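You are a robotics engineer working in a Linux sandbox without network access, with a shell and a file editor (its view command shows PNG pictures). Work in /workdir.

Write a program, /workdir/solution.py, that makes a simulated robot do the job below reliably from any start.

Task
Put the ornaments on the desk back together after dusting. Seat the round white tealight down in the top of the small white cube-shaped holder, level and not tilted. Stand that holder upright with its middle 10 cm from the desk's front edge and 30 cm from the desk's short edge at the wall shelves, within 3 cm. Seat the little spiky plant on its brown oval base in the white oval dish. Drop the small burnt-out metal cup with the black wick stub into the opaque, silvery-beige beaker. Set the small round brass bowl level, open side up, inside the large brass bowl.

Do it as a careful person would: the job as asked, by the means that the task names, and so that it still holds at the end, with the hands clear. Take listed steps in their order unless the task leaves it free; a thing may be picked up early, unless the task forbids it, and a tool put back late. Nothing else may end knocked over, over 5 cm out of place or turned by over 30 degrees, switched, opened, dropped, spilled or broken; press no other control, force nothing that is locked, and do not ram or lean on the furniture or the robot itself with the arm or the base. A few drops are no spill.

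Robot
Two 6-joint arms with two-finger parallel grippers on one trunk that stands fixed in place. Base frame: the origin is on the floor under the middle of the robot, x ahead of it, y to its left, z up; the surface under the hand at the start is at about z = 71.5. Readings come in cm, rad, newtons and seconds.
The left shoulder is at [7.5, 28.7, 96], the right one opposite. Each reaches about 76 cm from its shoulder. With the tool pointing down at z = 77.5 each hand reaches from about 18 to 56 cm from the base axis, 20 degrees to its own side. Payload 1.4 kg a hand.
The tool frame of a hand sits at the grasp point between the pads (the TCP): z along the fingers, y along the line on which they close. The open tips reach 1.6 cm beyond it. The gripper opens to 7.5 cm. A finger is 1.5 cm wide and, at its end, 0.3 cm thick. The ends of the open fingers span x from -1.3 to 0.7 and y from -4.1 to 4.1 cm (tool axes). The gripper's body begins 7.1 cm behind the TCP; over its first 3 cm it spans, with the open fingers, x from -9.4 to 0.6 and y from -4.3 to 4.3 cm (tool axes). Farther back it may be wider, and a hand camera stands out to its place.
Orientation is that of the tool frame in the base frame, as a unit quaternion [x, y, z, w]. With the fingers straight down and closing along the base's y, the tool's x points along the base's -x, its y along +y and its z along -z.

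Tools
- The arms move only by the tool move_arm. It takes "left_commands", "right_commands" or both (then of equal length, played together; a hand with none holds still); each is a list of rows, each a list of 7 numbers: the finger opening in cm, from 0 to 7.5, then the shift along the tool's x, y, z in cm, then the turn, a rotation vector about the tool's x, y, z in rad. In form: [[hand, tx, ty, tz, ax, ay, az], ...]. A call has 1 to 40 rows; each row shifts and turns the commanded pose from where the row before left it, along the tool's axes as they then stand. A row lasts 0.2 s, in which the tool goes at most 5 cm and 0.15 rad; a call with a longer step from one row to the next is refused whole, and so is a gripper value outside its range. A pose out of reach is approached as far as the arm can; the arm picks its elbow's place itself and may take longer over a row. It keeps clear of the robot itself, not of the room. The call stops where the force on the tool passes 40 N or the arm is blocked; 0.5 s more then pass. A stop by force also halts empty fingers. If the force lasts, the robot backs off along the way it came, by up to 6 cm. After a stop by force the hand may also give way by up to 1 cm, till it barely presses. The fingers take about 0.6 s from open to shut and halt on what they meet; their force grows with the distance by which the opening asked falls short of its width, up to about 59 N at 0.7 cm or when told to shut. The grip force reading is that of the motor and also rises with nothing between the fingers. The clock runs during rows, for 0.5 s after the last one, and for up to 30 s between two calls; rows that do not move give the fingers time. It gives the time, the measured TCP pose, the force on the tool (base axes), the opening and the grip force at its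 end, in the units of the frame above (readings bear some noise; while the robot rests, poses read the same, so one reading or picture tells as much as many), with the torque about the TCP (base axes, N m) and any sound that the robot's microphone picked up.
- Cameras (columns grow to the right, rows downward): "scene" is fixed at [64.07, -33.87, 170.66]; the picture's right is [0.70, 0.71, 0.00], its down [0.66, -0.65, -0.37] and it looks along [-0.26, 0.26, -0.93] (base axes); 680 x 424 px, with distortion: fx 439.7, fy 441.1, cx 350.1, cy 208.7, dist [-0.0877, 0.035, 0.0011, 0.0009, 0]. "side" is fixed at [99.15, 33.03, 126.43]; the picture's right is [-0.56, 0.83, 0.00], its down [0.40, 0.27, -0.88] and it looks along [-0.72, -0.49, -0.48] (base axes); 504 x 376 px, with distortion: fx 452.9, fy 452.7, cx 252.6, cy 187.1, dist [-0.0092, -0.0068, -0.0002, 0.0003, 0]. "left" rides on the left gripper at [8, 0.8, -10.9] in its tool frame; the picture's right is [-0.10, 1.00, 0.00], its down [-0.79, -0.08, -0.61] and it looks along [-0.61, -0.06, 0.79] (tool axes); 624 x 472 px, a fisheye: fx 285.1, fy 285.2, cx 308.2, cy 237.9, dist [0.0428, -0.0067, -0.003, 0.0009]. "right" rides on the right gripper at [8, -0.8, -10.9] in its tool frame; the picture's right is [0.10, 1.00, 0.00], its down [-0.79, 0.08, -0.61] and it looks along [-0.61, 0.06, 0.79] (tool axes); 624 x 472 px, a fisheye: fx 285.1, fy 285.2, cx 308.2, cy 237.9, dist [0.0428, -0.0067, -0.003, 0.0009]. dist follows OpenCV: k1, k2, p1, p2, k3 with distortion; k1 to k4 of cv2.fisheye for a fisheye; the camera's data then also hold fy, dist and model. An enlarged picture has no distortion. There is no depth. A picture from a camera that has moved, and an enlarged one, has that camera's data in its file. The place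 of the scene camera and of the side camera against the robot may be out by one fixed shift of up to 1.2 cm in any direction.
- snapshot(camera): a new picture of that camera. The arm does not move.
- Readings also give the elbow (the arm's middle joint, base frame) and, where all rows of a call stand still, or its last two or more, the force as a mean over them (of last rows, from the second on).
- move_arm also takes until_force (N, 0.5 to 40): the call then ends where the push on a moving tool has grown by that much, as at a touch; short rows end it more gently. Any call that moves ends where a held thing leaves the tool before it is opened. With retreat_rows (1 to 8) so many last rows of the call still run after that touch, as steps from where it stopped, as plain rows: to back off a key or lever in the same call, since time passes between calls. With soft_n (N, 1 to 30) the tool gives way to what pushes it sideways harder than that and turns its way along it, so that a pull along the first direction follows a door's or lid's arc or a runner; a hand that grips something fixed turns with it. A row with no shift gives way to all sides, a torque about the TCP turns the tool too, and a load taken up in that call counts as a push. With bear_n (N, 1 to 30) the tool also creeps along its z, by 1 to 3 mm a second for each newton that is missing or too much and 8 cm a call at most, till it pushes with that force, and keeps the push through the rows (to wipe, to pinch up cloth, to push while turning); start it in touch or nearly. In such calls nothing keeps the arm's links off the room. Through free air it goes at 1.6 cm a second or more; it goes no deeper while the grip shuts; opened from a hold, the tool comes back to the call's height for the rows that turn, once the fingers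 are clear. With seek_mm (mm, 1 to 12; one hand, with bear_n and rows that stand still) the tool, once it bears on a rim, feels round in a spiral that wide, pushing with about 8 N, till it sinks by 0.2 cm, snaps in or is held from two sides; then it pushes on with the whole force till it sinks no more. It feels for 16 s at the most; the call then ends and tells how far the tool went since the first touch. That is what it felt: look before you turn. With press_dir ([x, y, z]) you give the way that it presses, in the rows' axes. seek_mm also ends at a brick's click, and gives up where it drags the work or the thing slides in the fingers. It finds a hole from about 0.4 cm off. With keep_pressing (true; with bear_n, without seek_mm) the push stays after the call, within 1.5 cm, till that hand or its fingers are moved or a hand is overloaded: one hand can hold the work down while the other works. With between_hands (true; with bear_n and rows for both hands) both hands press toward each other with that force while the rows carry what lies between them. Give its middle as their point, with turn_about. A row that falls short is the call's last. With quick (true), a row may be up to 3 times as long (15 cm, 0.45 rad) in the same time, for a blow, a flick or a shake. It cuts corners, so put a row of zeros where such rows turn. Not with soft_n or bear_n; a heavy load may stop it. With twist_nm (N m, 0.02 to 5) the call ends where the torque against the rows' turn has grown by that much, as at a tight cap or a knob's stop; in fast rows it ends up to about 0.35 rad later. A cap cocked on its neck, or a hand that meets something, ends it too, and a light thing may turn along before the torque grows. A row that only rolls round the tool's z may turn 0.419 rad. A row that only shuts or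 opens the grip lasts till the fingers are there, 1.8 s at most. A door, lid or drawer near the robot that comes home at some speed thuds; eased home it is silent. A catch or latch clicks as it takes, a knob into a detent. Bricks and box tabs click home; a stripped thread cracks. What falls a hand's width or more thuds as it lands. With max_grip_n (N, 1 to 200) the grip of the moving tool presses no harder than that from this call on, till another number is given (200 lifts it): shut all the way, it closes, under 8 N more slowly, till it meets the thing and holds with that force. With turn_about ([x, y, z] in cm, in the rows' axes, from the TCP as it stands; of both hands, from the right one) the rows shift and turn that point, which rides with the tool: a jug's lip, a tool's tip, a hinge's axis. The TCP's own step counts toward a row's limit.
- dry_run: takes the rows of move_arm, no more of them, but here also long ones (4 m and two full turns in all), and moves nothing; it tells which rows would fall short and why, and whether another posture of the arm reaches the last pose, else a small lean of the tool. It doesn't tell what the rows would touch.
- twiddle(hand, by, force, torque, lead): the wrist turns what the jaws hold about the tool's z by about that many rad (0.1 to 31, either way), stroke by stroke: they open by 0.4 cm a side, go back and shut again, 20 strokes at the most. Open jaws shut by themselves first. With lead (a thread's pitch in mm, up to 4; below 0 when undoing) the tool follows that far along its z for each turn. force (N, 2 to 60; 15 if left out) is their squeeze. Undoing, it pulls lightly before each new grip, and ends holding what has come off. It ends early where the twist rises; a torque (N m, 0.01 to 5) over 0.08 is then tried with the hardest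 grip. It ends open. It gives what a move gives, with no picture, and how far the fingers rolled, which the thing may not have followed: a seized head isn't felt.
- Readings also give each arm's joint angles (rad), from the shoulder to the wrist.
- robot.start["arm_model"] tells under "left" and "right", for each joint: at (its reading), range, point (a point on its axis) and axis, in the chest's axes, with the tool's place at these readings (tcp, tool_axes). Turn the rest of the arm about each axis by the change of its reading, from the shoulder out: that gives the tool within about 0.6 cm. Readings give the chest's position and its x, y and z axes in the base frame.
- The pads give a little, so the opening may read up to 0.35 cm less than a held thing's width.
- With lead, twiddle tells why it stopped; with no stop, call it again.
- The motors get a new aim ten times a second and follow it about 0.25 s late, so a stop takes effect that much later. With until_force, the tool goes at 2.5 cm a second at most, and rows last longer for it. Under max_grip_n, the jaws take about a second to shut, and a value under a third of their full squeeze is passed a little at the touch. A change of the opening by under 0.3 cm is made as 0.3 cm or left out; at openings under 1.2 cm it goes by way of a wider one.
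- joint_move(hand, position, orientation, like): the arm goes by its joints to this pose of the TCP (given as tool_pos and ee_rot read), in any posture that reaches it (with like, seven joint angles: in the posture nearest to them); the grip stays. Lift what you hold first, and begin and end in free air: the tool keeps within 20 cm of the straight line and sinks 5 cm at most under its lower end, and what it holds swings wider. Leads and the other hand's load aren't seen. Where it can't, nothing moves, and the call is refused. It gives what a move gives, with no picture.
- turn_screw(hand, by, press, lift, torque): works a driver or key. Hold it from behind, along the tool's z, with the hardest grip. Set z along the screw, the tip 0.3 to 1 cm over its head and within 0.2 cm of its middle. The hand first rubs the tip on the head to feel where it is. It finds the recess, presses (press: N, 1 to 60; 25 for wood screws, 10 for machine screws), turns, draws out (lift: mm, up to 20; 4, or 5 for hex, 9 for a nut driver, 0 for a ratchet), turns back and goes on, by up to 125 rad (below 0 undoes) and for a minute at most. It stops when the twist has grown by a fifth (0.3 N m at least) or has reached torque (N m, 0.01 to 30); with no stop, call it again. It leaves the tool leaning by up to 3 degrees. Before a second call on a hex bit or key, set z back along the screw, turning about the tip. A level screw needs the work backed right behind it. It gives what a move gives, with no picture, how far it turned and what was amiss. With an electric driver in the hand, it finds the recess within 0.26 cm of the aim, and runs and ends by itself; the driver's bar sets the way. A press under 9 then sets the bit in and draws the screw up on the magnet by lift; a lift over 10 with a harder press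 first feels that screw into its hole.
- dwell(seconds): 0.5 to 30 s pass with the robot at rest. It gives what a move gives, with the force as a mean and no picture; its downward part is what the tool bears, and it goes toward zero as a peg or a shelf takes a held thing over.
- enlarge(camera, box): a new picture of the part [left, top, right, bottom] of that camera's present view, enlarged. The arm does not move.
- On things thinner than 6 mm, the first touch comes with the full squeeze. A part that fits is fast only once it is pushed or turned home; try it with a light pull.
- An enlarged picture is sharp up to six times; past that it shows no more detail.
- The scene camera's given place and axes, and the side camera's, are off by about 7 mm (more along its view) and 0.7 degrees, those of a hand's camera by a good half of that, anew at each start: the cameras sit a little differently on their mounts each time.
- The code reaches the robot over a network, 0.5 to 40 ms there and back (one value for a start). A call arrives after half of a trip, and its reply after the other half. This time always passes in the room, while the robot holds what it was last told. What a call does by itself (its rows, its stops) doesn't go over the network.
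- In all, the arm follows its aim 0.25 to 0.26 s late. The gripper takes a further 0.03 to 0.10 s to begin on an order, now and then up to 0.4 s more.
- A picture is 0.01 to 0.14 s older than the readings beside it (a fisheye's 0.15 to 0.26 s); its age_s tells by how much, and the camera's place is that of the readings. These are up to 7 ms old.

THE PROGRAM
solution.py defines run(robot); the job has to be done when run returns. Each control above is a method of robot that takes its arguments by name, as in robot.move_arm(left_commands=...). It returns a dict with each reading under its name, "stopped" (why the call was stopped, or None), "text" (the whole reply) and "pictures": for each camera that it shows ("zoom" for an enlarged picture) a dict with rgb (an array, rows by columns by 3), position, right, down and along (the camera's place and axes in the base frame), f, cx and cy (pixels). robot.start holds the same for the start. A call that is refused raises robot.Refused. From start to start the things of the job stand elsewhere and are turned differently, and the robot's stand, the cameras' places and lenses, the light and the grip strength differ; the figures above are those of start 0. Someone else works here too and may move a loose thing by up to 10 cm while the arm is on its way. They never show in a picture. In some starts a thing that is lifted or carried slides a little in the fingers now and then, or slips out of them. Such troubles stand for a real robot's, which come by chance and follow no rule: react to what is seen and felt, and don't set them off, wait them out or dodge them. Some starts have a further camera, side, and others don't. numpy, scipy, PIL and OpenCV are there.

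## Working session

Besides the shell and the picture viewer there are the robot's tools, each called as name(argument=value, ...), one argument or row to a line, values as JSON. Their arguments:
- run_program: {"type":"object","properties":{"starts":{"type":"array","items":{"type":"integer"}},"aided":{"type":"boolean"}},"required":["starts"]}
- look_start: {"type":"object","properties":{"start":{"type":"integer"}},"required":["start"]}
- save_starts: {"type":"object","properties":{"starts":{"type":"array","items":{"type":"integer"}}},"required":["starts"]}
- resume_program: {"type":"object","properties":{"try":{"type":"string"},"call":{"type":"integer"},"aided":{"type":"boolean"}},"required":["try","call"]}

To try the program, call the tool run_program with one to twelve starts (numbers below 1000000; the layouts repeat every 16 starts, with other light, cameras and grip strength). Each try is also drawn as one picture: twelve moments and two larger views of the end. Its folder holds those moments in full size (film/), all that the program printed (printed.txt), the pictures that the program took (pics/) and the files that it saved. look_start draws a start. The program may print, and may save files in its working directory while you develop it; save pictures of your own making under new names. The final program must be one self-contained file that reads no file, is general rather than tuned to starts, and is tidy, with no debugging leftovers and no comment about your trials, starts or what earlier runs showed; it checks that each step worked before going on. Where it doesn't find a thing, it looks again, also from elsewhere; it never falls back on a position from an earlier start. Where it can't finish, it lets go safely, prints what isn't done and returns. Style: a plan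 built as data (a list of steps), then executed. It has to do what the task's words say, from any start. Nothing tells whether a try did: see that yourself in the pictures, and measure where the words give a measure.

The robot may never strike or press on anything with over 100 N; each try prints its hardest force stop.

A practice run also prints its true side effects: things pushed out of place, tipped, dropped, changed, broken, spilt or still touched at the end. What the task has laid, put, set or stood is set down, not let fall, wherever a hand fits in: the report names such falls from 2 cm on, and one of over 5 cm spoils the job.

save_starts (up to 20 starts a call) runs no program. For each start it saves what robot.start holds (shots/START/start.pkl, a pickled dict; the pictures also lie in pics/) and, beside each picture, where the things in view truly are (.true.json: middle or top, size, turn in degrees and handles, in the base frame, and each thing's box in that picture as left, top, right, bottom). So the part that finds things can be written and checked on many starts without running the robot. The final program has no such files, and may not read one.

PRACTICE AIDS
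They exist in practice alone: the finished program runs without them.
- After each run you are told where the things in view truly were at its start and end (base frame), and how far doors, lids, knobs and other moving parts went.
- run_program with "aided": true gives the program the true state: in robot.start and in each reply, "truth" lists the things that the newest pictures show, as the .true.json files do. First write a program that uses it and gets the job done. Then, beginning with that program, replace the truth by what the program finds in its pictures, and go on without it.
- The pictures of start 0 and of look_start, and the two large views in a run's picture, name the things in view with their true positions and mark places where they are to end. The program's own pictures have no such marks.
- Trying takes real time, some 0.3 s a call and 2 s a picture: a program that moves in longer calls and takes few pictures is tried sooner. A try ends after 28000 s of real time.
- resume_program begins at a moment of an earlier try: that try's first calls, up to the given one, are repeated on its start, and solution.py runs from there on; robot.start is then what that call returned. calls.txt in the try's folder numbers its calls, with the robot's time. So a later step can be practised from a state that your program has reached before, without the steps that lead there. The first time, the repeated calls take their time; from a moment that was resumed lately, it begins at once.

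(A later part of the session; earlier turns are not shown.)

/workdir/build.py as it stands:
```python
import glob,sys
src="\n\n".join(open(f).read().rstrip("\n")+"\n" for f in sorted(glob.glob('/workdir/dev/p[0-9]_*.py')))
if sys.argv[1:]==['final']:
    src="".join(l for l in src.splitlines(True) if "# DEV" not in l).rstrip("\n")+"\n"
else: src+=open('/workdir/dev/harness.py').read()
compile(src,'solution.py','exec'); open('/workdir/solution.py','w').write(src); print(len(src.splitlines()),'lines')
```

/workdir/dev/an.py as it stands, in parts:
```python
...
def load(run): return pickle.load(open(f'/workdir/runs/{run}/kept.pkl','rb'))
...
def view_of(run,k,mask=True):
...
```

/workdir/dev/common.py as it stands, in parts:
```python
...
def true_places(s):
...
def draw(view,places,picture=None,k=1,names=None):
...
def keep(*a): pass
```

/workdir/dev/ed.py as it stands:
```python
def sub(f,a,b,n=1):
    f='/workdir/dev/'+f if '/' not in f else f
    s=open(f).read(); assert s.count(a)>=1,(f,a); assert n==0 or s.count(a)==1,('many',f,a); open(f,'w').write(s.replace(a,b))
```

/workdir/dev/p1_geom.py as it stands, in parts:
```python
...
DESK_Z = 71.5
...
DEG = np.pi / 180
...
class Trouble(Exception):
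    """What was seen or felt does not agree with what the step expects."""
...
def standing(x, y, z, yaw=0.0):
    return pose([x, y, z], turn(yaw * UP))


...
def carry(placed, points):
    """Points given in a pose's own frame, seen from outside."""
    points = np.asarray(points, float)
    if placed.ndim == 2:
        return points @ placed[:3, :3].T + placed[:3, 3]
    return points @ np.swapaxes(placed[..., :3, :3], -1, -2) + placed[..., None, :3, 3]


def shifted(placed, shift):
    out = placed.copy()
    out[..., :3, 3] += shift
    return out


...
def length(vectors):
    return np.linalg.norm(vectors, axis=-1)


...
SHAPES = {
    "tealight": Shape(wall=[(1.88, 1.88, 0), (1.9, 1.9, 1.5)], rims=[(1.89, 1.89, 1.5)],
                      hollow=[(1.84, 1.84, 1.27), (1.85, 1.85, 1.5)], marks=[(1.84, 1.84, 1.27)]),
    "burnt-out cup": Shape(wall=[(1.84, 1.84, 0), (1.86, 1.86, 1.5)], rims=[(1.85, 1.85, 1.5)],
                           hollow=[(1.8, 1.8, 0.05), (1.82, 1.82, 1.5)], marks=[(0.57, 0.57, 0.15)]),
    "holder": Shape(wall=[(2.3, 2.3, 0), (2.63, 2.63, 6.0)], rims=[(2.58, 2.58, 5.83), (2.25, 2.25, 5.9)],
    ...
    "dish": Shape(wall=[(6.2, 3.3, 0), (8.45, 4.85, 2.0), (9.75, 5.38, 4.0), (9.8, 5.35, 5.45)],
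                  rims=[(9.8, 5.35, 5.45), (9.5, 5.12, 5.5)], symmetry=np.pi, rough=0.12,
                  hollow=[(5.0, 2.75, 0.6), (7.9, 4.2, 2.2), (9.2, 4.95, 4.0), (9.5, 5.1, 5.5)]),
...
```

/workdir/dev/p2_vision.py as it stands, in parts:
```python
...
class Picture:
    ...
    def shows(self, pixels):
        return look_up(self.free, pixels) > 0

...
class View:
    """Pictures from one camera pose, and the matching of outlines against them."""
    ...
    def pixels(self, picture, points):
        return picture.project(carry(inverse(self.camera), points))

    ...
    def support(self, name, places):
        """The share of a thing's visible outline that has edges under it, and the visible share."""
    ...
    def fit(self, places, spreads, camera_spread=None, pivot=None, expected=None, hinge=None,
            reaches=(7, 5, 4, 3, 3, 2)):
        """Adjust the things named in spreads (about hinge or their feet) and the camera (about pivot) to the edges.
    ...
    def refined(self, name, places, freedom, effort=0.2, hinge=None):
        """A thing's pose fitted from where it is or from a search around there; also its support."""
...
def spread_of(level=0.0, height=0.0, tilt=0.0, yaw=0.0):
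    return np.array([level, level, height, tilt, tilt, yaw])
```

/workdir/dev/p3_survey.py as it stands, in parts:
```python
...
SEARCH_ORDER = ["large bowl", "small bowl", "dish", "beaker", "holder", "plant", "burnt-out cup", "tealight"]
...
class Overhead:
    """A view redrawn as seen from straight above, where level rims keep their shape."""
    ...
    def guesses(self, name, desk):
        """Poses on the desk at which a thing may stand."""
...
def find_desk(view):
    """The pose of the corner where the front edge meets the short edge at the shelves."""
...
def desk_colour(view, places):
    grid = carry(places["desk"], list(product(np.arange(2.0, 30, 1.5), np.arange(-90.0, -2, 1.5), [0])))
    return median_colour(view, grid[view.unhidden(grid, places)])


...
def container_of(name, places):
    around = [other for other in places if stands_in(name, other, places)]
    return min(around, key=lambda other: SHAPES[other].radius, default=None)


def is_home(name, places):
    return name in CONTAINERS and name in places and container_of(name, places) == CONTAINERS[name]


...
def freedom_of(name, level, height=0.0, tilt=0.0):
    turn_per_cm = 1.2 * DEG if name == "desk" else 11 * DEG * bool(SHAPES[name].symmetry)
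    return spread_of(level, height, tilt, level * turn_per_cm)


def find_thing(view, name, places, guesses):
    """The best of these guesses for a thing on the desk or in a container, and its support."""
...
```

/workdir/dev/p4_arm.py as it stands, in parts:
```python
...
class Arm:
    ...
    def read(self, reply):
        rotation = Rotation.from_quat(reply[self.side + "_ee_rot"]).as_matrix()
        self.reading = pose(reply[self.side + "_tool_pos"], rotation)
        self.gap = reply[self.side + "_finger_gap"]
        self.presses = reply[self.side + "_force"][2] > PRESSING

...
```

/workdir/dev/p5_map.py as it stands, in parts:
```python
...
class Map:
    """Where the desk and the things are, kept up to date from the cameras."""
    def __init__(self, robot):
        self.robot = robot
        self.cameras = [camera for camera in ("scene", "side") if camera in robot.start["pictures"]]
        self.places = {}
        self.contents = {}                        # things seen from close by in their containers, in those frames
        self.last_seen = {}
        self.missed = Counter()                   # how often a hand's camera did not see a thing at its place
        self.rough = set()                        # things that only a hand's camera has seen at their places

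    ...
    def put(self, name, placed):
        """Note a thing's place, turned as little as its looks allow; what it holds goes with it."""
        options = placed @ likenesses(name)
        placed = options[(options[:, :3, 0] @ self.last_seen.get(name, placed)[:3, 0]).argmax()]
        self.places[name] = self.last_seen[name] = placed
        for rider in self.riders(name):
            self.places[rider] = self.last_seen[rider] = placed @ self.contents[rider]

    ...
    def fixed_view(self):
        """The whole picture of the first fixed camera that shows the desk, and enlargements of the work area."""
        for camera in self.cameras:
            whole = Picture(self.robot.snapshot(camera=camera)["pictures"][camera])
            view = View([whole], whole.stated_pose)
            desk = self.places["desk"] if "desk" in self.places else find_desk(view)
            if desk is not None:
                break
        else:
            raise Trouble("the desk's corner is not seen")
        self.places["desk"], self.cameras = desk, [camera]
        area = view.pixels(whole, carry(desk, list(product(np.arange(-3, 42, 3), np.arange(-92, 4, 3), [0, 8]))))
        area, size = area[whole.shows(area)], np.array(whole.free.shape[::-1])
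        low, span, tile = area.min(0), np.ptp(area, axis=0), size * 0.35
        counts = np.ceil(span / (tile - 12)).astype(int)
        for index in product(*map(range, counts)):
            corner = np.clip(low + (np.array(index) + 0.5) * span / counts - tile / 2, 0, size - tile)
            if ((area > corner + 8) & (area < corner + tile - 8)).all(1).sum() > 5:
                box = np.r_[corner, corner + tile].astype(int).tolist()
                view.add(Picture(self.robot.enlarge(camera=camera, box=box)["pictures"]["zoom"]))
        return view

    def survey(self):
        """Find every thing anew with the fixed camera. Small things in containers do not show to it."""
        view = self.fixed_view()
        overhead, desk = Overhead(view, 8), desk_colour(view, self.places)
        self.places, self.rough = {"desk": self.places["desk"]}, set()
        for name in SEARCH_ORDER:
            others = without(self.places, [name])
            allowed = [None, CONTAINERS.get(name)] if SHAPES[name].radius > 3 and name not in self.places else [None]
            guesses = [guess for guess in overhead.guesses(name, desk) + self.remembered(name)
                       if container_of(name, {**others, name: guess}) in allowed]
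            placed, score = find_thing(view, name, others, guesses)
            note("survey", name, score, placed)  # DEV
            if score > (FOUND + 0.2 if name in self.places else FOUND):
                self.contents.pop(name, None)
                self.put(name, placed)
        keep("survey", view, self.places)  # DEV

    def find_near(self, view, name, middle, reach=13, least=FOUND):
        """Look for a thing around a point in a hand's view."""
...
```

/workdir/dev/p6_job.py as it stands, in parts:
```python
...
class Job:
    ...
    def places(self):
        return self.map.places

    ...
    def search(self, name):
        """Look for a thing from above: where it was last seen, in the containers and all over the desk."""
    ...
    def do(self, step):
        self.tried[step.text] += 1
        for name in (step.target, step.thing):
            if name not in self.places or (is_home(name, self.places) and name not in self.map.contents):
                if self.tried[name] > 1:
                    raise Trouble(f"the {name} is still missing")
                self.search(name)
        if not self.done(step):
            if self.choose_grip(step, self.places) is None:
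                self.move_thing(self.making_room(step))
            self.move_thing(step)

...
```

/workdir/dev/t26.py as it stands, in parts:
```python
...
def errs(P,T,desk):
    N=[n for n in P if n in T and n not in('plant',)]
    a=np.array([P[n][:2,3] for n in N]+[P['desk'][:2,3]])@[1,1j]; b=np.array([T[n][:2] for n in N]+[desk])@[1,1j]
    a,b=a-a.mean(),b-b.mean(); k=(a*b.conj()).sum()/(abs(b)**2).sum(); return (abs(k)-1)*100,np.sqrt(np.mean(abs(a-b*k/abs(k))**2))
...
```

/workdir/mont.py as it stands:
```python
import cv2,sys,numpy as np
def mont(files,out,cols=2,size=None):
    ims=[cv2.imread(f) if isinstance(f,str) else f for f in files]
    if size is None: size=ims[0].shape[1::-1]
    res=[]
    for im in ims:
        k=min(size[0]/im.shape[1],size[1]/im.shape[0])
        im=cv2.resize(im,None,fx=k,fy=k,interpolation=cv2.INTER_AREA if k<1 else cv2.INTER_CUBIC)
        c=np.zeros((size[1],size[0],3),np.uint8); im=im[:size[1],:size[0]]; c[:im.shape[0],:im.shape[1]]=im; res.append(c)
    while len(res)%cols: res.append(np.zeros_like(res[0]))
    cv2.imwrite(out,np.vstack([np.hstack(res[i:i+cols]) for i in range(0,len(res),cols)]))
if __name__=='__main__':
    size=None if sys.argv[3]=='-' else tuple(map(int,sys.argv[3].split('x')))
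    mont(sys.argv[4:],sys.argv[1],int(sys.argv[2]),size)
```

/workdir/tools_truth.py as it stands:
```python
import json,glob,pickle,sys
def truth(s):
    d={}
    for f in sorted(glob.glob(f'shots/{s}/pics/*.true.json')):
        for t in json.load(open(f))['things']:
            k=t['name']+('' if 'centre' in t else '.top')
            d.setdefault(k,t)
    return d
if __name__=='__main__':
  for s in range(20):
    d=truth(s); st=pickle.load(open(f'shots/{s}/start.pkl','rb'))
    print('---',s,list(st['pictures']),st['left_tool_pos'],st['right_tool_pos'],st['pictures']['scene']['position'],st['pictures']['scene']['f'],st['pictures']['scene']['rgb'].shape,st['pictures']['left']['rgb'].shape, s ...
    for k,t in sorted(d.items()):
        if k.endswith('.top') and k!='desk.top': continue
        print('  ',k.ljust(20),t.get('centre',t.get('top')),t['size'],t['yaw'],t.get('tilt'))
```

```bash
cd /workdir/dev && cat common.py ed.py && python - <<'EOF'
import sys; sys.path.insert(0,'/workdir/dev')
from ed import sub
sub('p5_map.py','''        self.places = {}
        self.contents = {} ''','''        self.fixed_pose = None                    # of the fixed camera, once it is fitted to the things
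        self.places = {}
        self.contents = {} ''')
sub('p5_map.py','''            view = View([whole], whole.stated_pose)
            desk =''','''            view = View([whole], whole.stated_pose if self.fixed_pose is None else self.fixed_pose)
            desk =''')
sub('p5_map.py','''    def survey(self):
        """Find every thing anew with the fixed camera. Small things in containers do not show to it."""
        view = self.fixed_view()
        overhead, desk''','''    def survey(self):
        """Find every thing anew with the fixed camera. Small things in containers do not show to it."""
        view = self.fixed_view()
        self.find_all(view)
        if self.fixed_pose is None:
            self.fit_camera(view)
            self.find_all(view)
        keep("survey", view, self.places)  # DEV

    def fit_camera(self, view):
        """Take the fixed camera's height and tilt from the known sizes of the things."""
        spreads = {name: freedom_of(name, 1.5) for name in self.places}
        middle = carry(self.places["desk"], [15, -40, 0])
        view.fit(self.places, spreads, spread_of(0, 1.5, 0.7 * DEG), middle, reaches=(7, 5, 5, 4, 3, 3))
        self.fixed_pose, self.last_seen = view.camera, dict(self.places)

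    def find_all(self, view):
        overhead, desk''')
sub('p5_map.py','''                self.put(name, placed)
        keep("survey", view, self.places)  # DEV

    def find_near''','''                self.put(name, placed)

    def find_near''')
EOF
cat > t27.py <<'EOF'
from an import *
import common
exec(open('/workdir/dev/t26.py').read().split('for d in')[0].split('seen=set(); R=[]')[1])
# replay the first survey of recorded runs, with the camera fit
seen=set()
for d in sorted(sum((glob.glob(f'runs/{b}_start*') for b in sys.argv[2:]),[]))[int(sys.argv[1])::2]:
    run=os.path.basename(d); s=int(run.split('start')[1]); k=load(run)[0]; v=view_of(run,k); v.camera=v.pictures[0].stated_pose
    M=Map.__new__(Map); M.places={'desk':find_desk(View(v.pictures[:1],v.camera))}; M.contents={}; M.last_seen={}; M.fixed_pose=None; M.fixed_view=lambda:v; sc=defaultdict(list)
    common.note=lambda *a: sc[a[1]].append(a[2]); M.survey(); P=M.places
    TP=true_places(s); T={n:p[:3,3] for n,p in TP.items() if n!='desk'}
    print(run.ljust(12),' '.join(f"{n[:3]} {sc[n][0]:.2f}>{sc[n][1]:.2f}"+('' if n in P else '!!!') for n in SEARCH_ORDER),np.array(errs(P,T,TP['desk'][:2,3])),f"dz {v.camera[2,3]-k['camera'][2,3]:.1f}",flush=True)
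EOF
cd /workdir; (PYTHONPATH=dev python dev/t27.py 0 014 017 > /tmp/a0.txt 2>&1 &  PYTHONPATH=dev python dev/t27.py 1 014 017 > /tmp/a1.txt 2>&1; wait); cat /tmp/a0.txt /tmp/a1.txt
```

```text
import sys,pickle,glob,json,os,time
sys.path[:0]=['/workdir','/workdir/dev']
from mont import mont
from tools_truth import truth as _truth
for f in sorted(glob.glob('/workdir/dev/p[0-9]_*.py')): exec(compile(open(f).read(),f,'exec'))
np.set_printoptions(precision=2,suppress=True,linewidth=200)
NAMES={'tealight':'tealight','spent tealight':'burnt-out cup','tealight holder':'holder','air plant':'plant','oval dish':'dish','candle glass':'beaker','small metal bowl':'small bowl','large metal bowl':'large bowl'}
def true_places(s):
    l=s%16; d={}
    for k in (l,l+16):
        if os.path.exists(f'/workdir/shots/{k}'): d={**_truth(k),**d}
    P={NAMES[k]:standing(*t['centre'][:2],71.5,t['yaw']*DEG) for k,t in d.items() if k in NAMES}
    if 'large bowl' not in P: P['large bowl']=standing(*d['metal bowl.top']['top'][:2],71.5)
    if 'dish' not in P: P['dish']=standing(*d['white dish.top']['top'][:2],71.5,d['white dish.top']['yaw']*DEG)
    c=d['desk.top']['top'] if 'desk.top' in d else [66.5,-35]
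    P['desk']=standing(c[0]-42.5,c[1]+75,71.5)
    return P
def draw(view,places,picture=None,k=1,names=None):
    picture=picture or view.pictures[0]; v=View([picture],view.camera)
    im=picture.rgb[...,::-1].copy(); im[picture.free==0]=im[picture.free==0]*.7+[50,0,0]
    im=cv2.resize(im,None,fx=k,fy=k,interpolation=cv2.INTER_CUBIC)
    for n in names or places:
        for l in v.lines(n,places):
            _,px,nr,_=v.trace(l,places[n]); o,w=l.edges.across(px,nr,2); s=(w*np.exp(-(o/2.2)**4)).max(1)
            for u,g in zip(px,s): cv2.circle(im,tuple(int(t) for t in ((u+.5)*k-.5).round()),1,(0,200,0) if g>.4 else (0,0,255),-1)
    return im

def truth_places(tr):
    return {NAMES[t['name']]:standing(*t['centre'][:2],71.5,t['yaw']*DEG) for t in tr or [] if t['name'] in NAMES and 'centre' in t}
def note(*a): pass
def keep(*a): pass
def sub(f,a,b,n=1):
    f='/workdir/dev/'+f if '/' not in f else f
    s=open(f).read(); assert s.count(a)>=1,(f,a); assert n==0 or s.count(a)==1,('many',f,a); open(f,'w').write(s.replace(a,b))
Traceback (most recent call last):
  File "/workdir/dev/t27.py", line 1, in <module>
    from an import *
  File "/workdir/dev/an.py", line 1, in <module>
    from common import *
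  File "/workdir/dev/common.py", line 3, in <module>
    from mont import mont
  File "/workdir/mont.py", line 1, in <module>
    import cv2,sys,numpy as np
ModuleNotFoundError: No module named 'cv2'
Traceback (most recent call last):
  File "/workdir/dev/t27.py", line 1, in <module>
    from an import *
  File "/workdir/dev/an.py", line 1, in <module>
    from common import *
  File "/workdir/dev/common.py", line 3, in <module>
    from mont import mont
  File "/workdir/mont.py", line 1, in <module>
    import cv2,sys,numpy as np
ModuleNotFoundError: No module named 'cv2'
```

```bash
cd /workdir; echo $PYTHONPATH; (python dev/t27.py 0 014 017 > /tmp/a0.txt 2>&1 &  python dev/t27.py 1 014 017 > /tmp/a1.txt 2>&1; wait); cat /tmp/a0.txt /tmp/a1.txt
```

```text
014_start35  lar 0.95>0.96 sma 0.86>0.88 dis 0.60>0.61 bea 0.79>0.77 hol 0.85>0.86 pla 0.73>0.74 bur 0.75>0.74 tea 0.86>0.85 [-0.84  0.22] dz -1.0
014_start46  lar 0.88>0.96 sma 0.86>0.84 dis 0.67>0.69 bea 0.82>0.82 hol 0.80>0.79 pla 0.71>0.73 bur 0.81>0.80 tea 0.84>0.81 [-0.24  0.09] dz -0.9
014_start49  lar 0.87>0.91 sma 0.90>0.90 dis 0.76>0.77 bea 0.81>0.84 hol 0.80>0.83 pla 0.65>0.66 bur 0.86>0.84 tea 0.92>0.90 [-0.27  0.09] dz -0.7
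014_start52  lar 0.90>0.94 sma 0.91>0.87 dis 0.74>0.86 bea 0.79>0.88 hol 0.87>0.87 pla 0.62>0.70 bur 0.82>0.79 tea 0.91>0.87 [-0.67  0.16] dz -1.0
014_start55  lar 0.65>0.94 sma 0.83>0.94 dis 0.76>0.80 bea 0.91>0.93 hol 0.85>0.85 pla 0.69>0.72 bur 0.93>0.92 tea 0.96>0.95 [-0.09  0.07] dz -1.3
017_start54  lar 0.89>0.94 sma 0.91>0.92 dis 0.67>0.70 bea 0.84>0.82 hol 0.89>0.89 pla 0.78>0.79 bur 0.93>0.94 tea 0.94>0.93 [-0.62  0.18] dz -1.2
017_start65  lar 0.88>0.91 sma 0.91>0.90 dis 0.82>0.84 bea 0.87>0.89 hol 0.93>0.91 pla 0.69>0.71 bur 0.89>0.87 tea 0.91>0.91 [-0.34  0.1 ] dz -0.6
017_start67  lar 0.67>0.97 sma 0.91>0.94 dis 0.77>0.83 bea 0.82>0.84 hol 0.92>0.95 pla 0.72>0.71 bur 0.77>0.74 tea 0.87>0.85 [-0.26  0.1 ] dz -1.7
017_start69  lar 0.77>0.93 sma 0.90>0.94 dis 0.76>0.78 bea 0.86>0.88 hol 0.94>0.95 pla 0.69>0.71 bur 0.88>0.86 tea 0.83>0.78 [-0.21  0.07] dz -0.8
017_start72  lar 0.81>0.92 sma 0.86>0.90 dis 0.72>0.73 bea 0.77>0.79 hol 0.83>0.83 pla 0.66>0.68 bur 0.92>0.94 tea 0.71>0.67 [-0.9   0.23] dz -1.2
017_start74  lar 0.88>0.95 sma 0.84>0.87 dis 0.85>0.86 bea 0.87>0.87 hol 0.93>0.93 pla 0.66>0.67 bur 0.87>0.87 tea 0.92>0.90 [-0.41  0.12] dz 0.1
014_start45  lar 0.59>0.94 sma 0.82>0.89 dis 0.62>0.67 bea 0.79>0.87 hol 0.85>0.85 pla 0.71>0.73 bur 0.80>0.78 tea 0.89>0.86 [-0.51  0.13] dz -1.9
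014_start47  lar 0.72>0.95 sma 0.89>0.93 dis 0.44>0.49!!! bea 0.73>0.80 hol 0.71>0.69 pla 0.57>0.67 bur 0.90>0.89 tea 0.95>0.92 [-0.4  0.1] dz -1.6
014_start50  lar 0.92>0.91 sma 0.95>0.91 dis 0.71>0.72 bea 0.90>0.89 hol 0.90>0.90 pla 0.70>0.71 bur 0.83>0.83 tea 0.89>0.88 [-0.09  0.06] dz -0.0
014_start54  lar 0.89>0.94 sma 0.91>0.92 dis 0.67>0.70 bea 0.84>0.82 hol 0.89>0.89 pla 0.78>0.79 bur 0.93>0.94 tea 0.94>0.93 [-0.65  0.18] dz -1.2
014_start56  lar 0.89>0.97 sma 0.94>0.94 dis 0.83>0.87 bea 0.70>0.72 hol 0.95>0.95 pla 0.71>0.72 bur 0.93>0.94 tea 0.92>0.92 [0.2  0.11] dz -0.3
017_start64  lar 0.83>0.90 sma 0.95>0.95 dis 0.61>0.68 bea 0.79>0.79 hol 0.80>0.82 pla 0.72>0.73 bur 0.88>0.86 tea 0.74>0.74 [-0.74  0.23] dz -1.0
017_start66  lar 0.73>0.93 sma 0.87>0.89 dis 0.74>0.73 bea 0.83>0.87 hol 0.87>0.88 pla 0.63>0.71 bur 0.74>0.75 tea 0.76>0.78 [-0.17  0.06] dz -1.6
017_start68  lar 0.96>0.97 sma 0.95>0.95 dis 0.79>0.80 bea 0.83>0.84 hol 0.91>0.91 pla 0.73>0.74 bur 0.89>0.87 tea 0.99>0.99 [0.08 0.06] dz -0.4
017_start71  lar 0.68>0.90 sma 0.78>0.92 dis 0.72>0.81 bea 0.76>0.85 hol 0.88>0.88 pla 0.63>0.72 bur 0.76>0.78 tea 0.92>0.94 [-0.34  0.12] dz -1.7
017_start73  lar 0.94>0.95 sma 0.94>0.94 dis 0.84>0.86 bea 0.87>0.88 hol 0.95>0.95 pla 0.74>0.74 bur 0.84>0.84 tea 0.87>0.87 [-0.34  0.1 ] dz -0.3
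017_start75  lar 0.57>0.93 sma 0.69>0.87 dis 0.75>0.81 bea 0.78>0.85 hol 0.93>0.94 pla 0.56>0.71 bur 0.87>0.81 tea 0.86>0.86 [-0.15  0.08] dz -2.1
```

```bash
cd /workdir; cat > dev/t28.py <<'EOF'
from an import *
run='014_start47'; k=load(run)[0]; v=view_of(run,k); TP=true_places(47)
P=dict(k['places']); off=np.median([P[n][:3,3]-TP[n][:3,3] for n in ('holder','beaker','small bowl')],0)
P['dish']=shifted(TP['dish'],off); P['dish'],b,s=v.refined('dish',P,freedom_of('dish',0.7)); print(b,s)
ims=[cv2.resize(v.pictures[0].rgb[...,::-1],(770,480))]
for i,p in enumerate(v.pictures[1:],1):
    if p.shows(v.pixels(p,P['dish'][:3,3])[None])[0]: ims+= [cv2.resize(p.rgb[...,::-1],(770,480)),cv2.resize(draw(v,P,p),(770,480))]
mont(ims,'pics/a.png',2)
EOF
python dev/t28.py; grep -n "dish" runs/014_start47/log.txt | head
```

```text
0.4278121048483736 1.0
5:#11 9s survey dish 0.44 [54.68 14.52 71.5 ] yaw 92 tilt 0.0
93:#76 92s survey dish 0.41 [54.67 14.37 71.5 ] yaw 92 tilt 0.0
156:#116 154s survey dish 0.44 [54.68 14.51 71.5 ] yaw 92 tilt 0.0
167:#120 167s find_near dish 0.49 [53.2  14.56 71.5 ] yaw 81 tilt 0.0
173:#124 175s find_near dish 0.32 [ 55.83 -23.05  71.88] yaw 115 tilt 0.2
179:#128 183s find_near dish 0.75 [54.35 14.58 71.5 ] yaw 94 tilt 0.0
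184:#131 191s locate [0.73 0.72 0.72 0.72] {desk:0.80 plant:0.71 dish:0.79}
187:#133 194s locate [0.72 0.72 0.71 0.71] {desk:0.80 plant:0.67 dish:0.77}
190:#135 197s locate [0.69 0.69 0.69 0.69] {plant:0.61 dish:0.81}
193:#137 200s locate [0.69 0.69 0.69 0.69] {plant:0.60 dish:0.79}
```

View /workdir/pics/a.png

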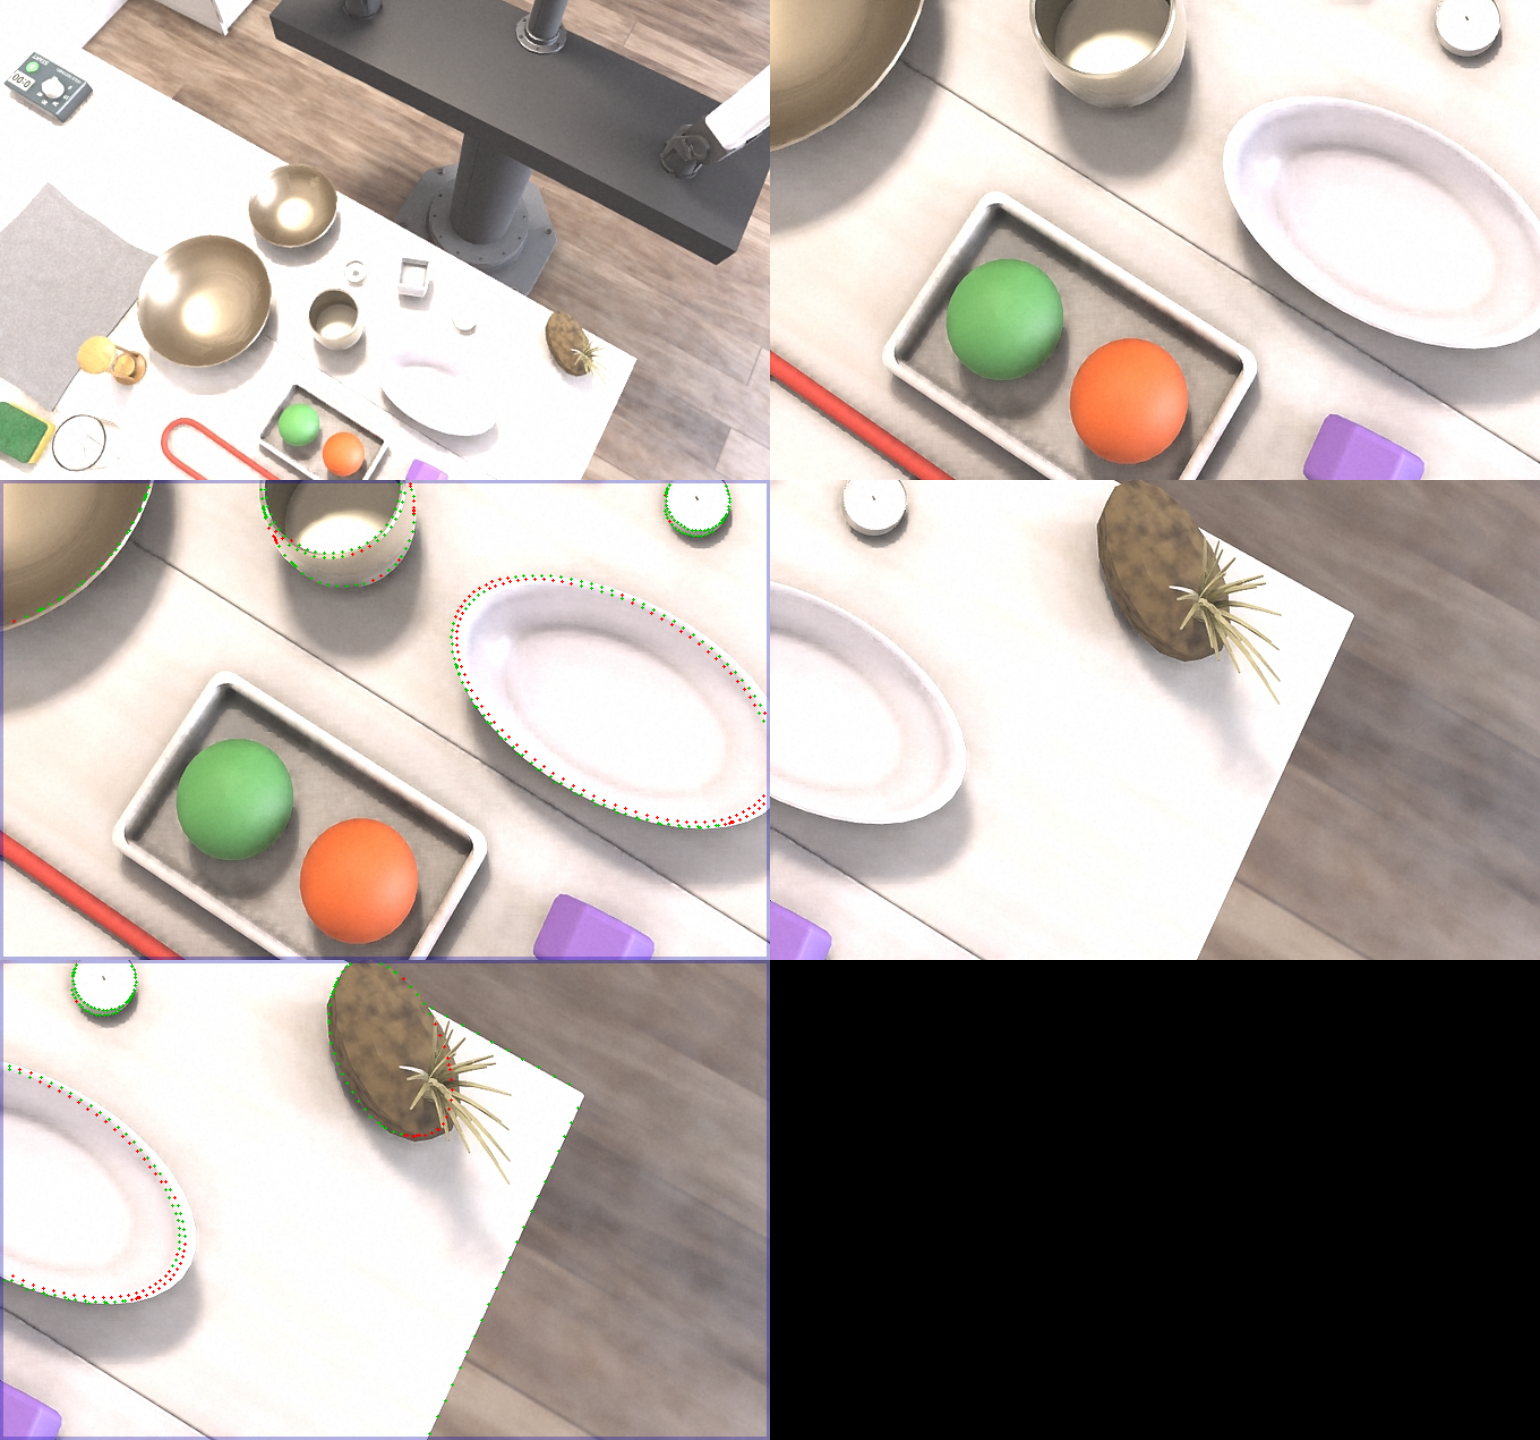

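```bash
cd /workdir; cat > dev/t29.py <<'EOF'
from an import *
import common
from scipy.optimize import minimize
# gather edge points of the dish in many views and see how they stray from the model
runs=sorted(glob.glob('runs/014_start*')+glob.glob('runs/017_start*'))[::2]
V=[]
for d in runs:
    run=os.path.basename(d); K=load(run); k=K[0]; v=view_of(run,k); P=dict(k['places'])
    if 'dish' not in P: continue
    v.fit(P,{n:freedom_of(n,1.5) for n in P},spread_of(0,1.5,0.7*DEG),np.array([45,0,DESK_Z]),reaches=(7,5,5,4,3,3))
    v.pictures=[p for i,p in enumerate(v.pictures) if i==0 or p.shows(v.pixels(p,carry(P['dish'],SHAPES['dish'].points))).any()]
    V.append((v,P))
base=SHAPES['dish']
def score(a,b,z,sheer,power,w):
    s=replace(base,wall=base.wall[:-2]+[(a-.05,b+.03,4.0),(a,b,z)],rims=[(a,b,z),(a-w,b-w*.8,z+.05)],power=power)
    ring=s.ring
    def r2(A,B,Z,count=48):
        p=ring(A,B,Z,count); p[:,2]+=sheer*(p[:,0]/A)**2*(Z/z)**2; return p
    s.ring=r2; SHAPES['dish']=s; out=[]
    for v,P in V:
        Q=dict(P); v.fit(Q,{'dish':freedom_of('dish',0.7)},reaches=(5,4,3)); out.append(v.support('dish',Q)[0])
    return np.array(out)
for args in [(9.8,5.35,5.45,0,2,.3),(9.8,5.35,5.1,.4,2,.3),(9.8,5.35,4.8,.7,2,.3),(9.8,5.35,5.45,-.3,2,.3),(9.8,5.35,5.45,0,1.9,.3),(9.8,5.35,5.45,0,2.1,.3),(9.9,5.35,5.1,.4,2,.3),(9.7,5.35,5.1,.4,2,.3),(9.8,5.45,5.1,.4,2,.3),(9.8,5.25,5.1,.4,2,.3),(9.8,5.35,5.1,.4,2,.2),(9.8,5.35,5.1,.4,2,.4)]:
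    o=score(*args); print(args,round(o.mean(),3),o,flush=True)
EOF
python dev/t29.py
```

```text
(9.8, 5.35, 5.45, 0, 2, 0.3) 0.78 [0.67 0.7  0.79 0.86 0.81 0.72 0.83 0.83 0.77 0.72 0.86]
(9.8, 5.35, 5.1, 0.4, 2, 0.3) 0.77 [0.66 0.7  0.77 0.85 0.81 0.72 0.81 0.84 0.76 0.71 0.85]
(9.8, 5.35, 4.8, 0.7, 2, 0.3) 0.756 [0.66 0.69 0.78 0.83 0.8  0.7  0.8  0.83 0.73 0.67 0.82]
(9.8, 5.35, 5.45, -0.3, 2, 0.3) 0.779 [0.67 0.7  0.79 0.85 0.82 0.72 0.82 0.83 0.78 0.73 0.85]
(9.8, 5.35, 5.45, 0, 1.9, 0.3) 0.724 [0.61 0.68 0.78 0.77 0.72 0.67 0.77 0.78 0.73 0.67 0.76]
(9.8, 5.35, 5.45, 0, 2.1, 0.3) 0.761 [0.67 0.71 0.77 0.78 0.77 0.7  0.83 0.82 0.79 0.72 0.81]
(9.9, 5.35, 5.1, 0.4, 2, 0.3) 0.757 [0.69 0.71 0.76 0.78 0.77 0.7  0.82 0.82 0.75 0.69 0.83]
(9.7, 5.35, 5.1, 0.4, 2, 0.3) 0.768 [0.65 0.7  0.79 0.81 0.8  0.7  0.82 0.85 0.79 0.72 0.82]
(9.8, 5.45, 5.1, 0.4, 2, 0.3) 0.772 [0.69 0.74 0.77 0.81 0.8  0.71 0.81 0.82 0.76 0.74 0.84]
(9.8, 5.25, 5.1, 0.4, 2, 0.3) 0.688 [0.57 0.64 0.74 0.68 0.73 0.62 0.78 0.72 0.69 0.66 0.73]
(9.8, 5.35, 5.1, 0.4, 2, 0.2) 0.812 [0.81 0.8  0.79 0.79 0.79 0.83 0.8  0.89 0.77 0.83 0.83]
(9.8, 5.35, 5.1, 0.4, 2, 0.4) 0.78 [0.66 0.73 0.81 0.78 0.86 0.72 0.82 0.88 0.76 0.77 0.8 ]
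```

```bash
cd /workdir; cat > dev/t30.py <<'EOF'
from an import *
runs=sorted(glob.glob('runs/014_start*')+glob.glob('runs/017_start*'))[1::2]
V=[];H=[]
for d in runs:
    run=os.path.basename(d); K=load(run); k=K[0]; v=view_of(run,k); P=dict(k['places'])
    if 'dish' not in P: P['dish']=standing(54.6,14.5,71.5,92*DEG)
    v.fit(P,{n:freedom_of(n,1.5) for n in P},spread_of(0,1.5,0.7*DEG),np.array([45,0,DESK_Z]),reaches=(7,5,5,4,3,3))
    v.pictures=[p for i,p in enumerate(v.pictures) if i==0 or p.shows(v.pixels(p,carry(P['dish'],SHAPES['dish'].points))).any()]
    V.append((v,P))
    for k in [k for k in K if k['arm'] and 'plant' in k['arm']['load']][2:4]:
        v=view_of(run,k); H.append((v,dict(k['places'])))
base=SHAPES['dish']
def score(V,a,b,w,w2):
    SHAPES['dish']=replace(base,wall=base.wall[:-2]+[(a-.05,b+.03,4.0),(a,b,5.45)],rims=[(a,b,5.45),(a-w,b-w2,5.5)]); out=[]
    for v,P in V:
        Q=dict(P); v.fit(Q,{'dish':freedom_of('dish',0.7,0.2*(V is H))},reaches=(5,4,3)); out.append(v.support('dish',Q)[0])
    return np.array(out)
for args in [(9.8,5.35,.3,.23),(9.8,5.35,.2,.16),(9.8,5.38,.2,.16),(9.85,5.4,.2,.16),(9.8,5.38,.15,.12),(9.8,5.38,.25,.18)]:
    o=score(V,*args); h=score(H,*args); print(args,round(o.mean(),3),o,round(h.mean(),3),round(h.min(),2),flush=True)
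EOF
python dev/t30.py
```

```text
(9.8, 5.35, 0.3, 0.23) 0.746 [0.71 0.46 0.73 0.72 0.86 0.73 0.75 0.81 0.78 0.85 0.81] 0.614 0.44
(9.8, 5.35, 0.2, 0.16) 0.791 [0.82 0.57 0.73 0.81 0.87 0.77 0.81 0.83 0.81 0.85 0.82] 0.657 0.48
(9.8, 5.38, 0.2, 0.16) 0.801 [0.83 0.56 0.74 0.83 0.87 0.79 0.82 0.86 0.81 0.85 0.84] 0.657 0.47
(9.85, 5.4, 0.2, 0.16) 0.818 [0.87 0.55 0.78 0.86 0.91 0.77 0.82 0.89 0.82 0.86 0.87] 0.656 0.48
(9.8, 5.38, 0.15, 0.12) 0.849 [0.9  0.61 0.79 0.89 0.92 0.81 0.82 0.92 0.87 0.91 0.91] 0.673 0.53
(9.8, 5.38, 0.25, 0.18) 0.756 [0.76 0.53 0.71 0.73 0.87 0.74 0.79 0.75 0.79 0.82 0.8 ] 0.644 0.49
```

```bash
cd /workdir; sed -i 's/rims=\[(a,b,5.45),(a-w,b-w2,5.5)\]/rims=[(a,b,5.45)]/; s/^for args in .*/for args in [(9.8,5.35,0,0),(9.75,5.32,0,0),(9.8,5.4,0,0),(9.85,5.35,0,0)]:/' dev/t30.py; python dev/t30.py
```

```text
(9.8, 5.35, 0, 0) 0.902 [0.98 0.59 0.81 0.96 0.97 0.89 0.9  0.96 0.95 0.98 0.94] 0.726 0.6
(9.75, 5.32, 0, 0) 0.9 [0.95 0.67 0.8  0.95 0.94 0.85 0.9  0.96 0.93 0.97 0.96] 0.726 0.6
(9.8, 5.4, 0, 0) 0.912 [0.99 0.54 0.84 0.96 0.98 0.88 0.91 0.99 0.96 0.99 0.99] 0.716 0.58
(9.85, 5.35, 0, 0) 0.896 [0.98 0.57 0.79 0.94 0.97 0.87 0.91 0.96 0.94 0.98 0.96] 0.724 0.62
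```

```bash
cd /workdir/dev && python - <<'EOF'
import sys; sys.path.insert(0,'/workdir/dev')
from ed import sub
sub('p1_geom.py','rims=[(9.8, 5.35, 5.45), (9.5, 5.12, 5.5)], symmetry','rims=[(9.78, 5.35, 5.45)], symmetry')
sub('p6_job.py','''        for name in (step.target, step.thing):
            if name not in self.places or (is_home(name, self.places) and name not in self.map.contents):
                if self.tried[name] > 1:
                    raise Trouble(f"the {name} is still missing")
                self.search(name)
''','''        for name in SEARCH_ORDER:
            needed = name in (step.target, step.thing)
            if name not in self.places or (needed and is_home(name, self.places) and name not in self.map.contents):
                if self.tried[name] < 1 + needed:
                    self.search(name)
                elif needed:
                    raise Trouble(f"the {name} is still missing")
''')
EOF
cat > t31.py <<'EOF'
from an import *
# best false match for each thing in the recorded first surveys
for d in sorted(sum((glob.glob(f'runs/{b}_start*') for b in sys.argv[2:]),[]))[int(sys.argv[1])::2]:
    run=os.path.basename(d); s=int(run.split('start')[1]); k=load(run)[0]; v=view_of(run,k); P=dict(k['places']); TP=true_places(s)
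    v.fit(P,{n:freedom_of(n,1.5) for n in P},spread_of(0,1.5,0.7*DEG),np.array([45,0,DESK_Z]),reaches=(7,5,5,4,3,3))
    o=Overhead(v,8); desk=desk_colour(v,P); out=[]
    for n in ('dish',):
        others={m:P[m] for m in ['desk']+SEARCH_ORDER[:SEARCH_ORDER.index(n)] if m in P}
        G=o.guesses(n,desk); G=[g for g in G if container_of(n,{**others,n:g}) is None]
        near=[g for g in G if length(g[:2,3]-TP[n][:2,3])<5]; far=[g for g in G if length(g[:2,3]-TP[n][:2,3])>=5]
        out.append(f"{n} true {find_thing(v,n,others,near)[1]:.2f} false {find_thing(v,n,others,far)[1]:.2f}")
    print(run,*out,flush=True)
EOF
cd /workdir; (python dev/t31.py 0 014 017 > /tmp/a0.txt 2>&1 &  python dev/t31.py 1 014 017 > /tmp/a1.txt 2>&1; wait); cat /tmp/a0.txt /tmp/a1.txt; python build.py
```

```text
014_start35 dish true 0.96 false 0.42
014_start46 dish true 0.85 false 0.42
014_start49 dish true 0.87 false 0.40
014_start52 dish true 0.97 false 0.36
014_start55 dish true 0.99 false 0.41
017_start54 dish true 0.96 false 0.48
017_start65 dish true 0.94 false 0.39
017_start67 dish true 0.97 false 0.47
017_start69 dish true 0.87 false 0.42
017_start72 dish true 0.84 false 0.42
017_start74 dish true 0.95 false 0.41
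014_start45 dish true 0.98 false 0.00
014_start47 dish true 0.89 false 0.29
014_start50 dish true 0.81 false 0.35
014_start54 dish true 0.96 false 0.49
014_start56 dish true 0.98 false 0.40
017_start64 dish true 0.87 false 0.46
017_start66 dish true 0.87 false 0.41
017_start68 dish true 0.97 false 0.49
017_start71 dish true 0.95 false 0.37
017_start73 dish true 0.99 false 0.46
017_start75 dish true 0.98 false 0.30
1780 lines
```

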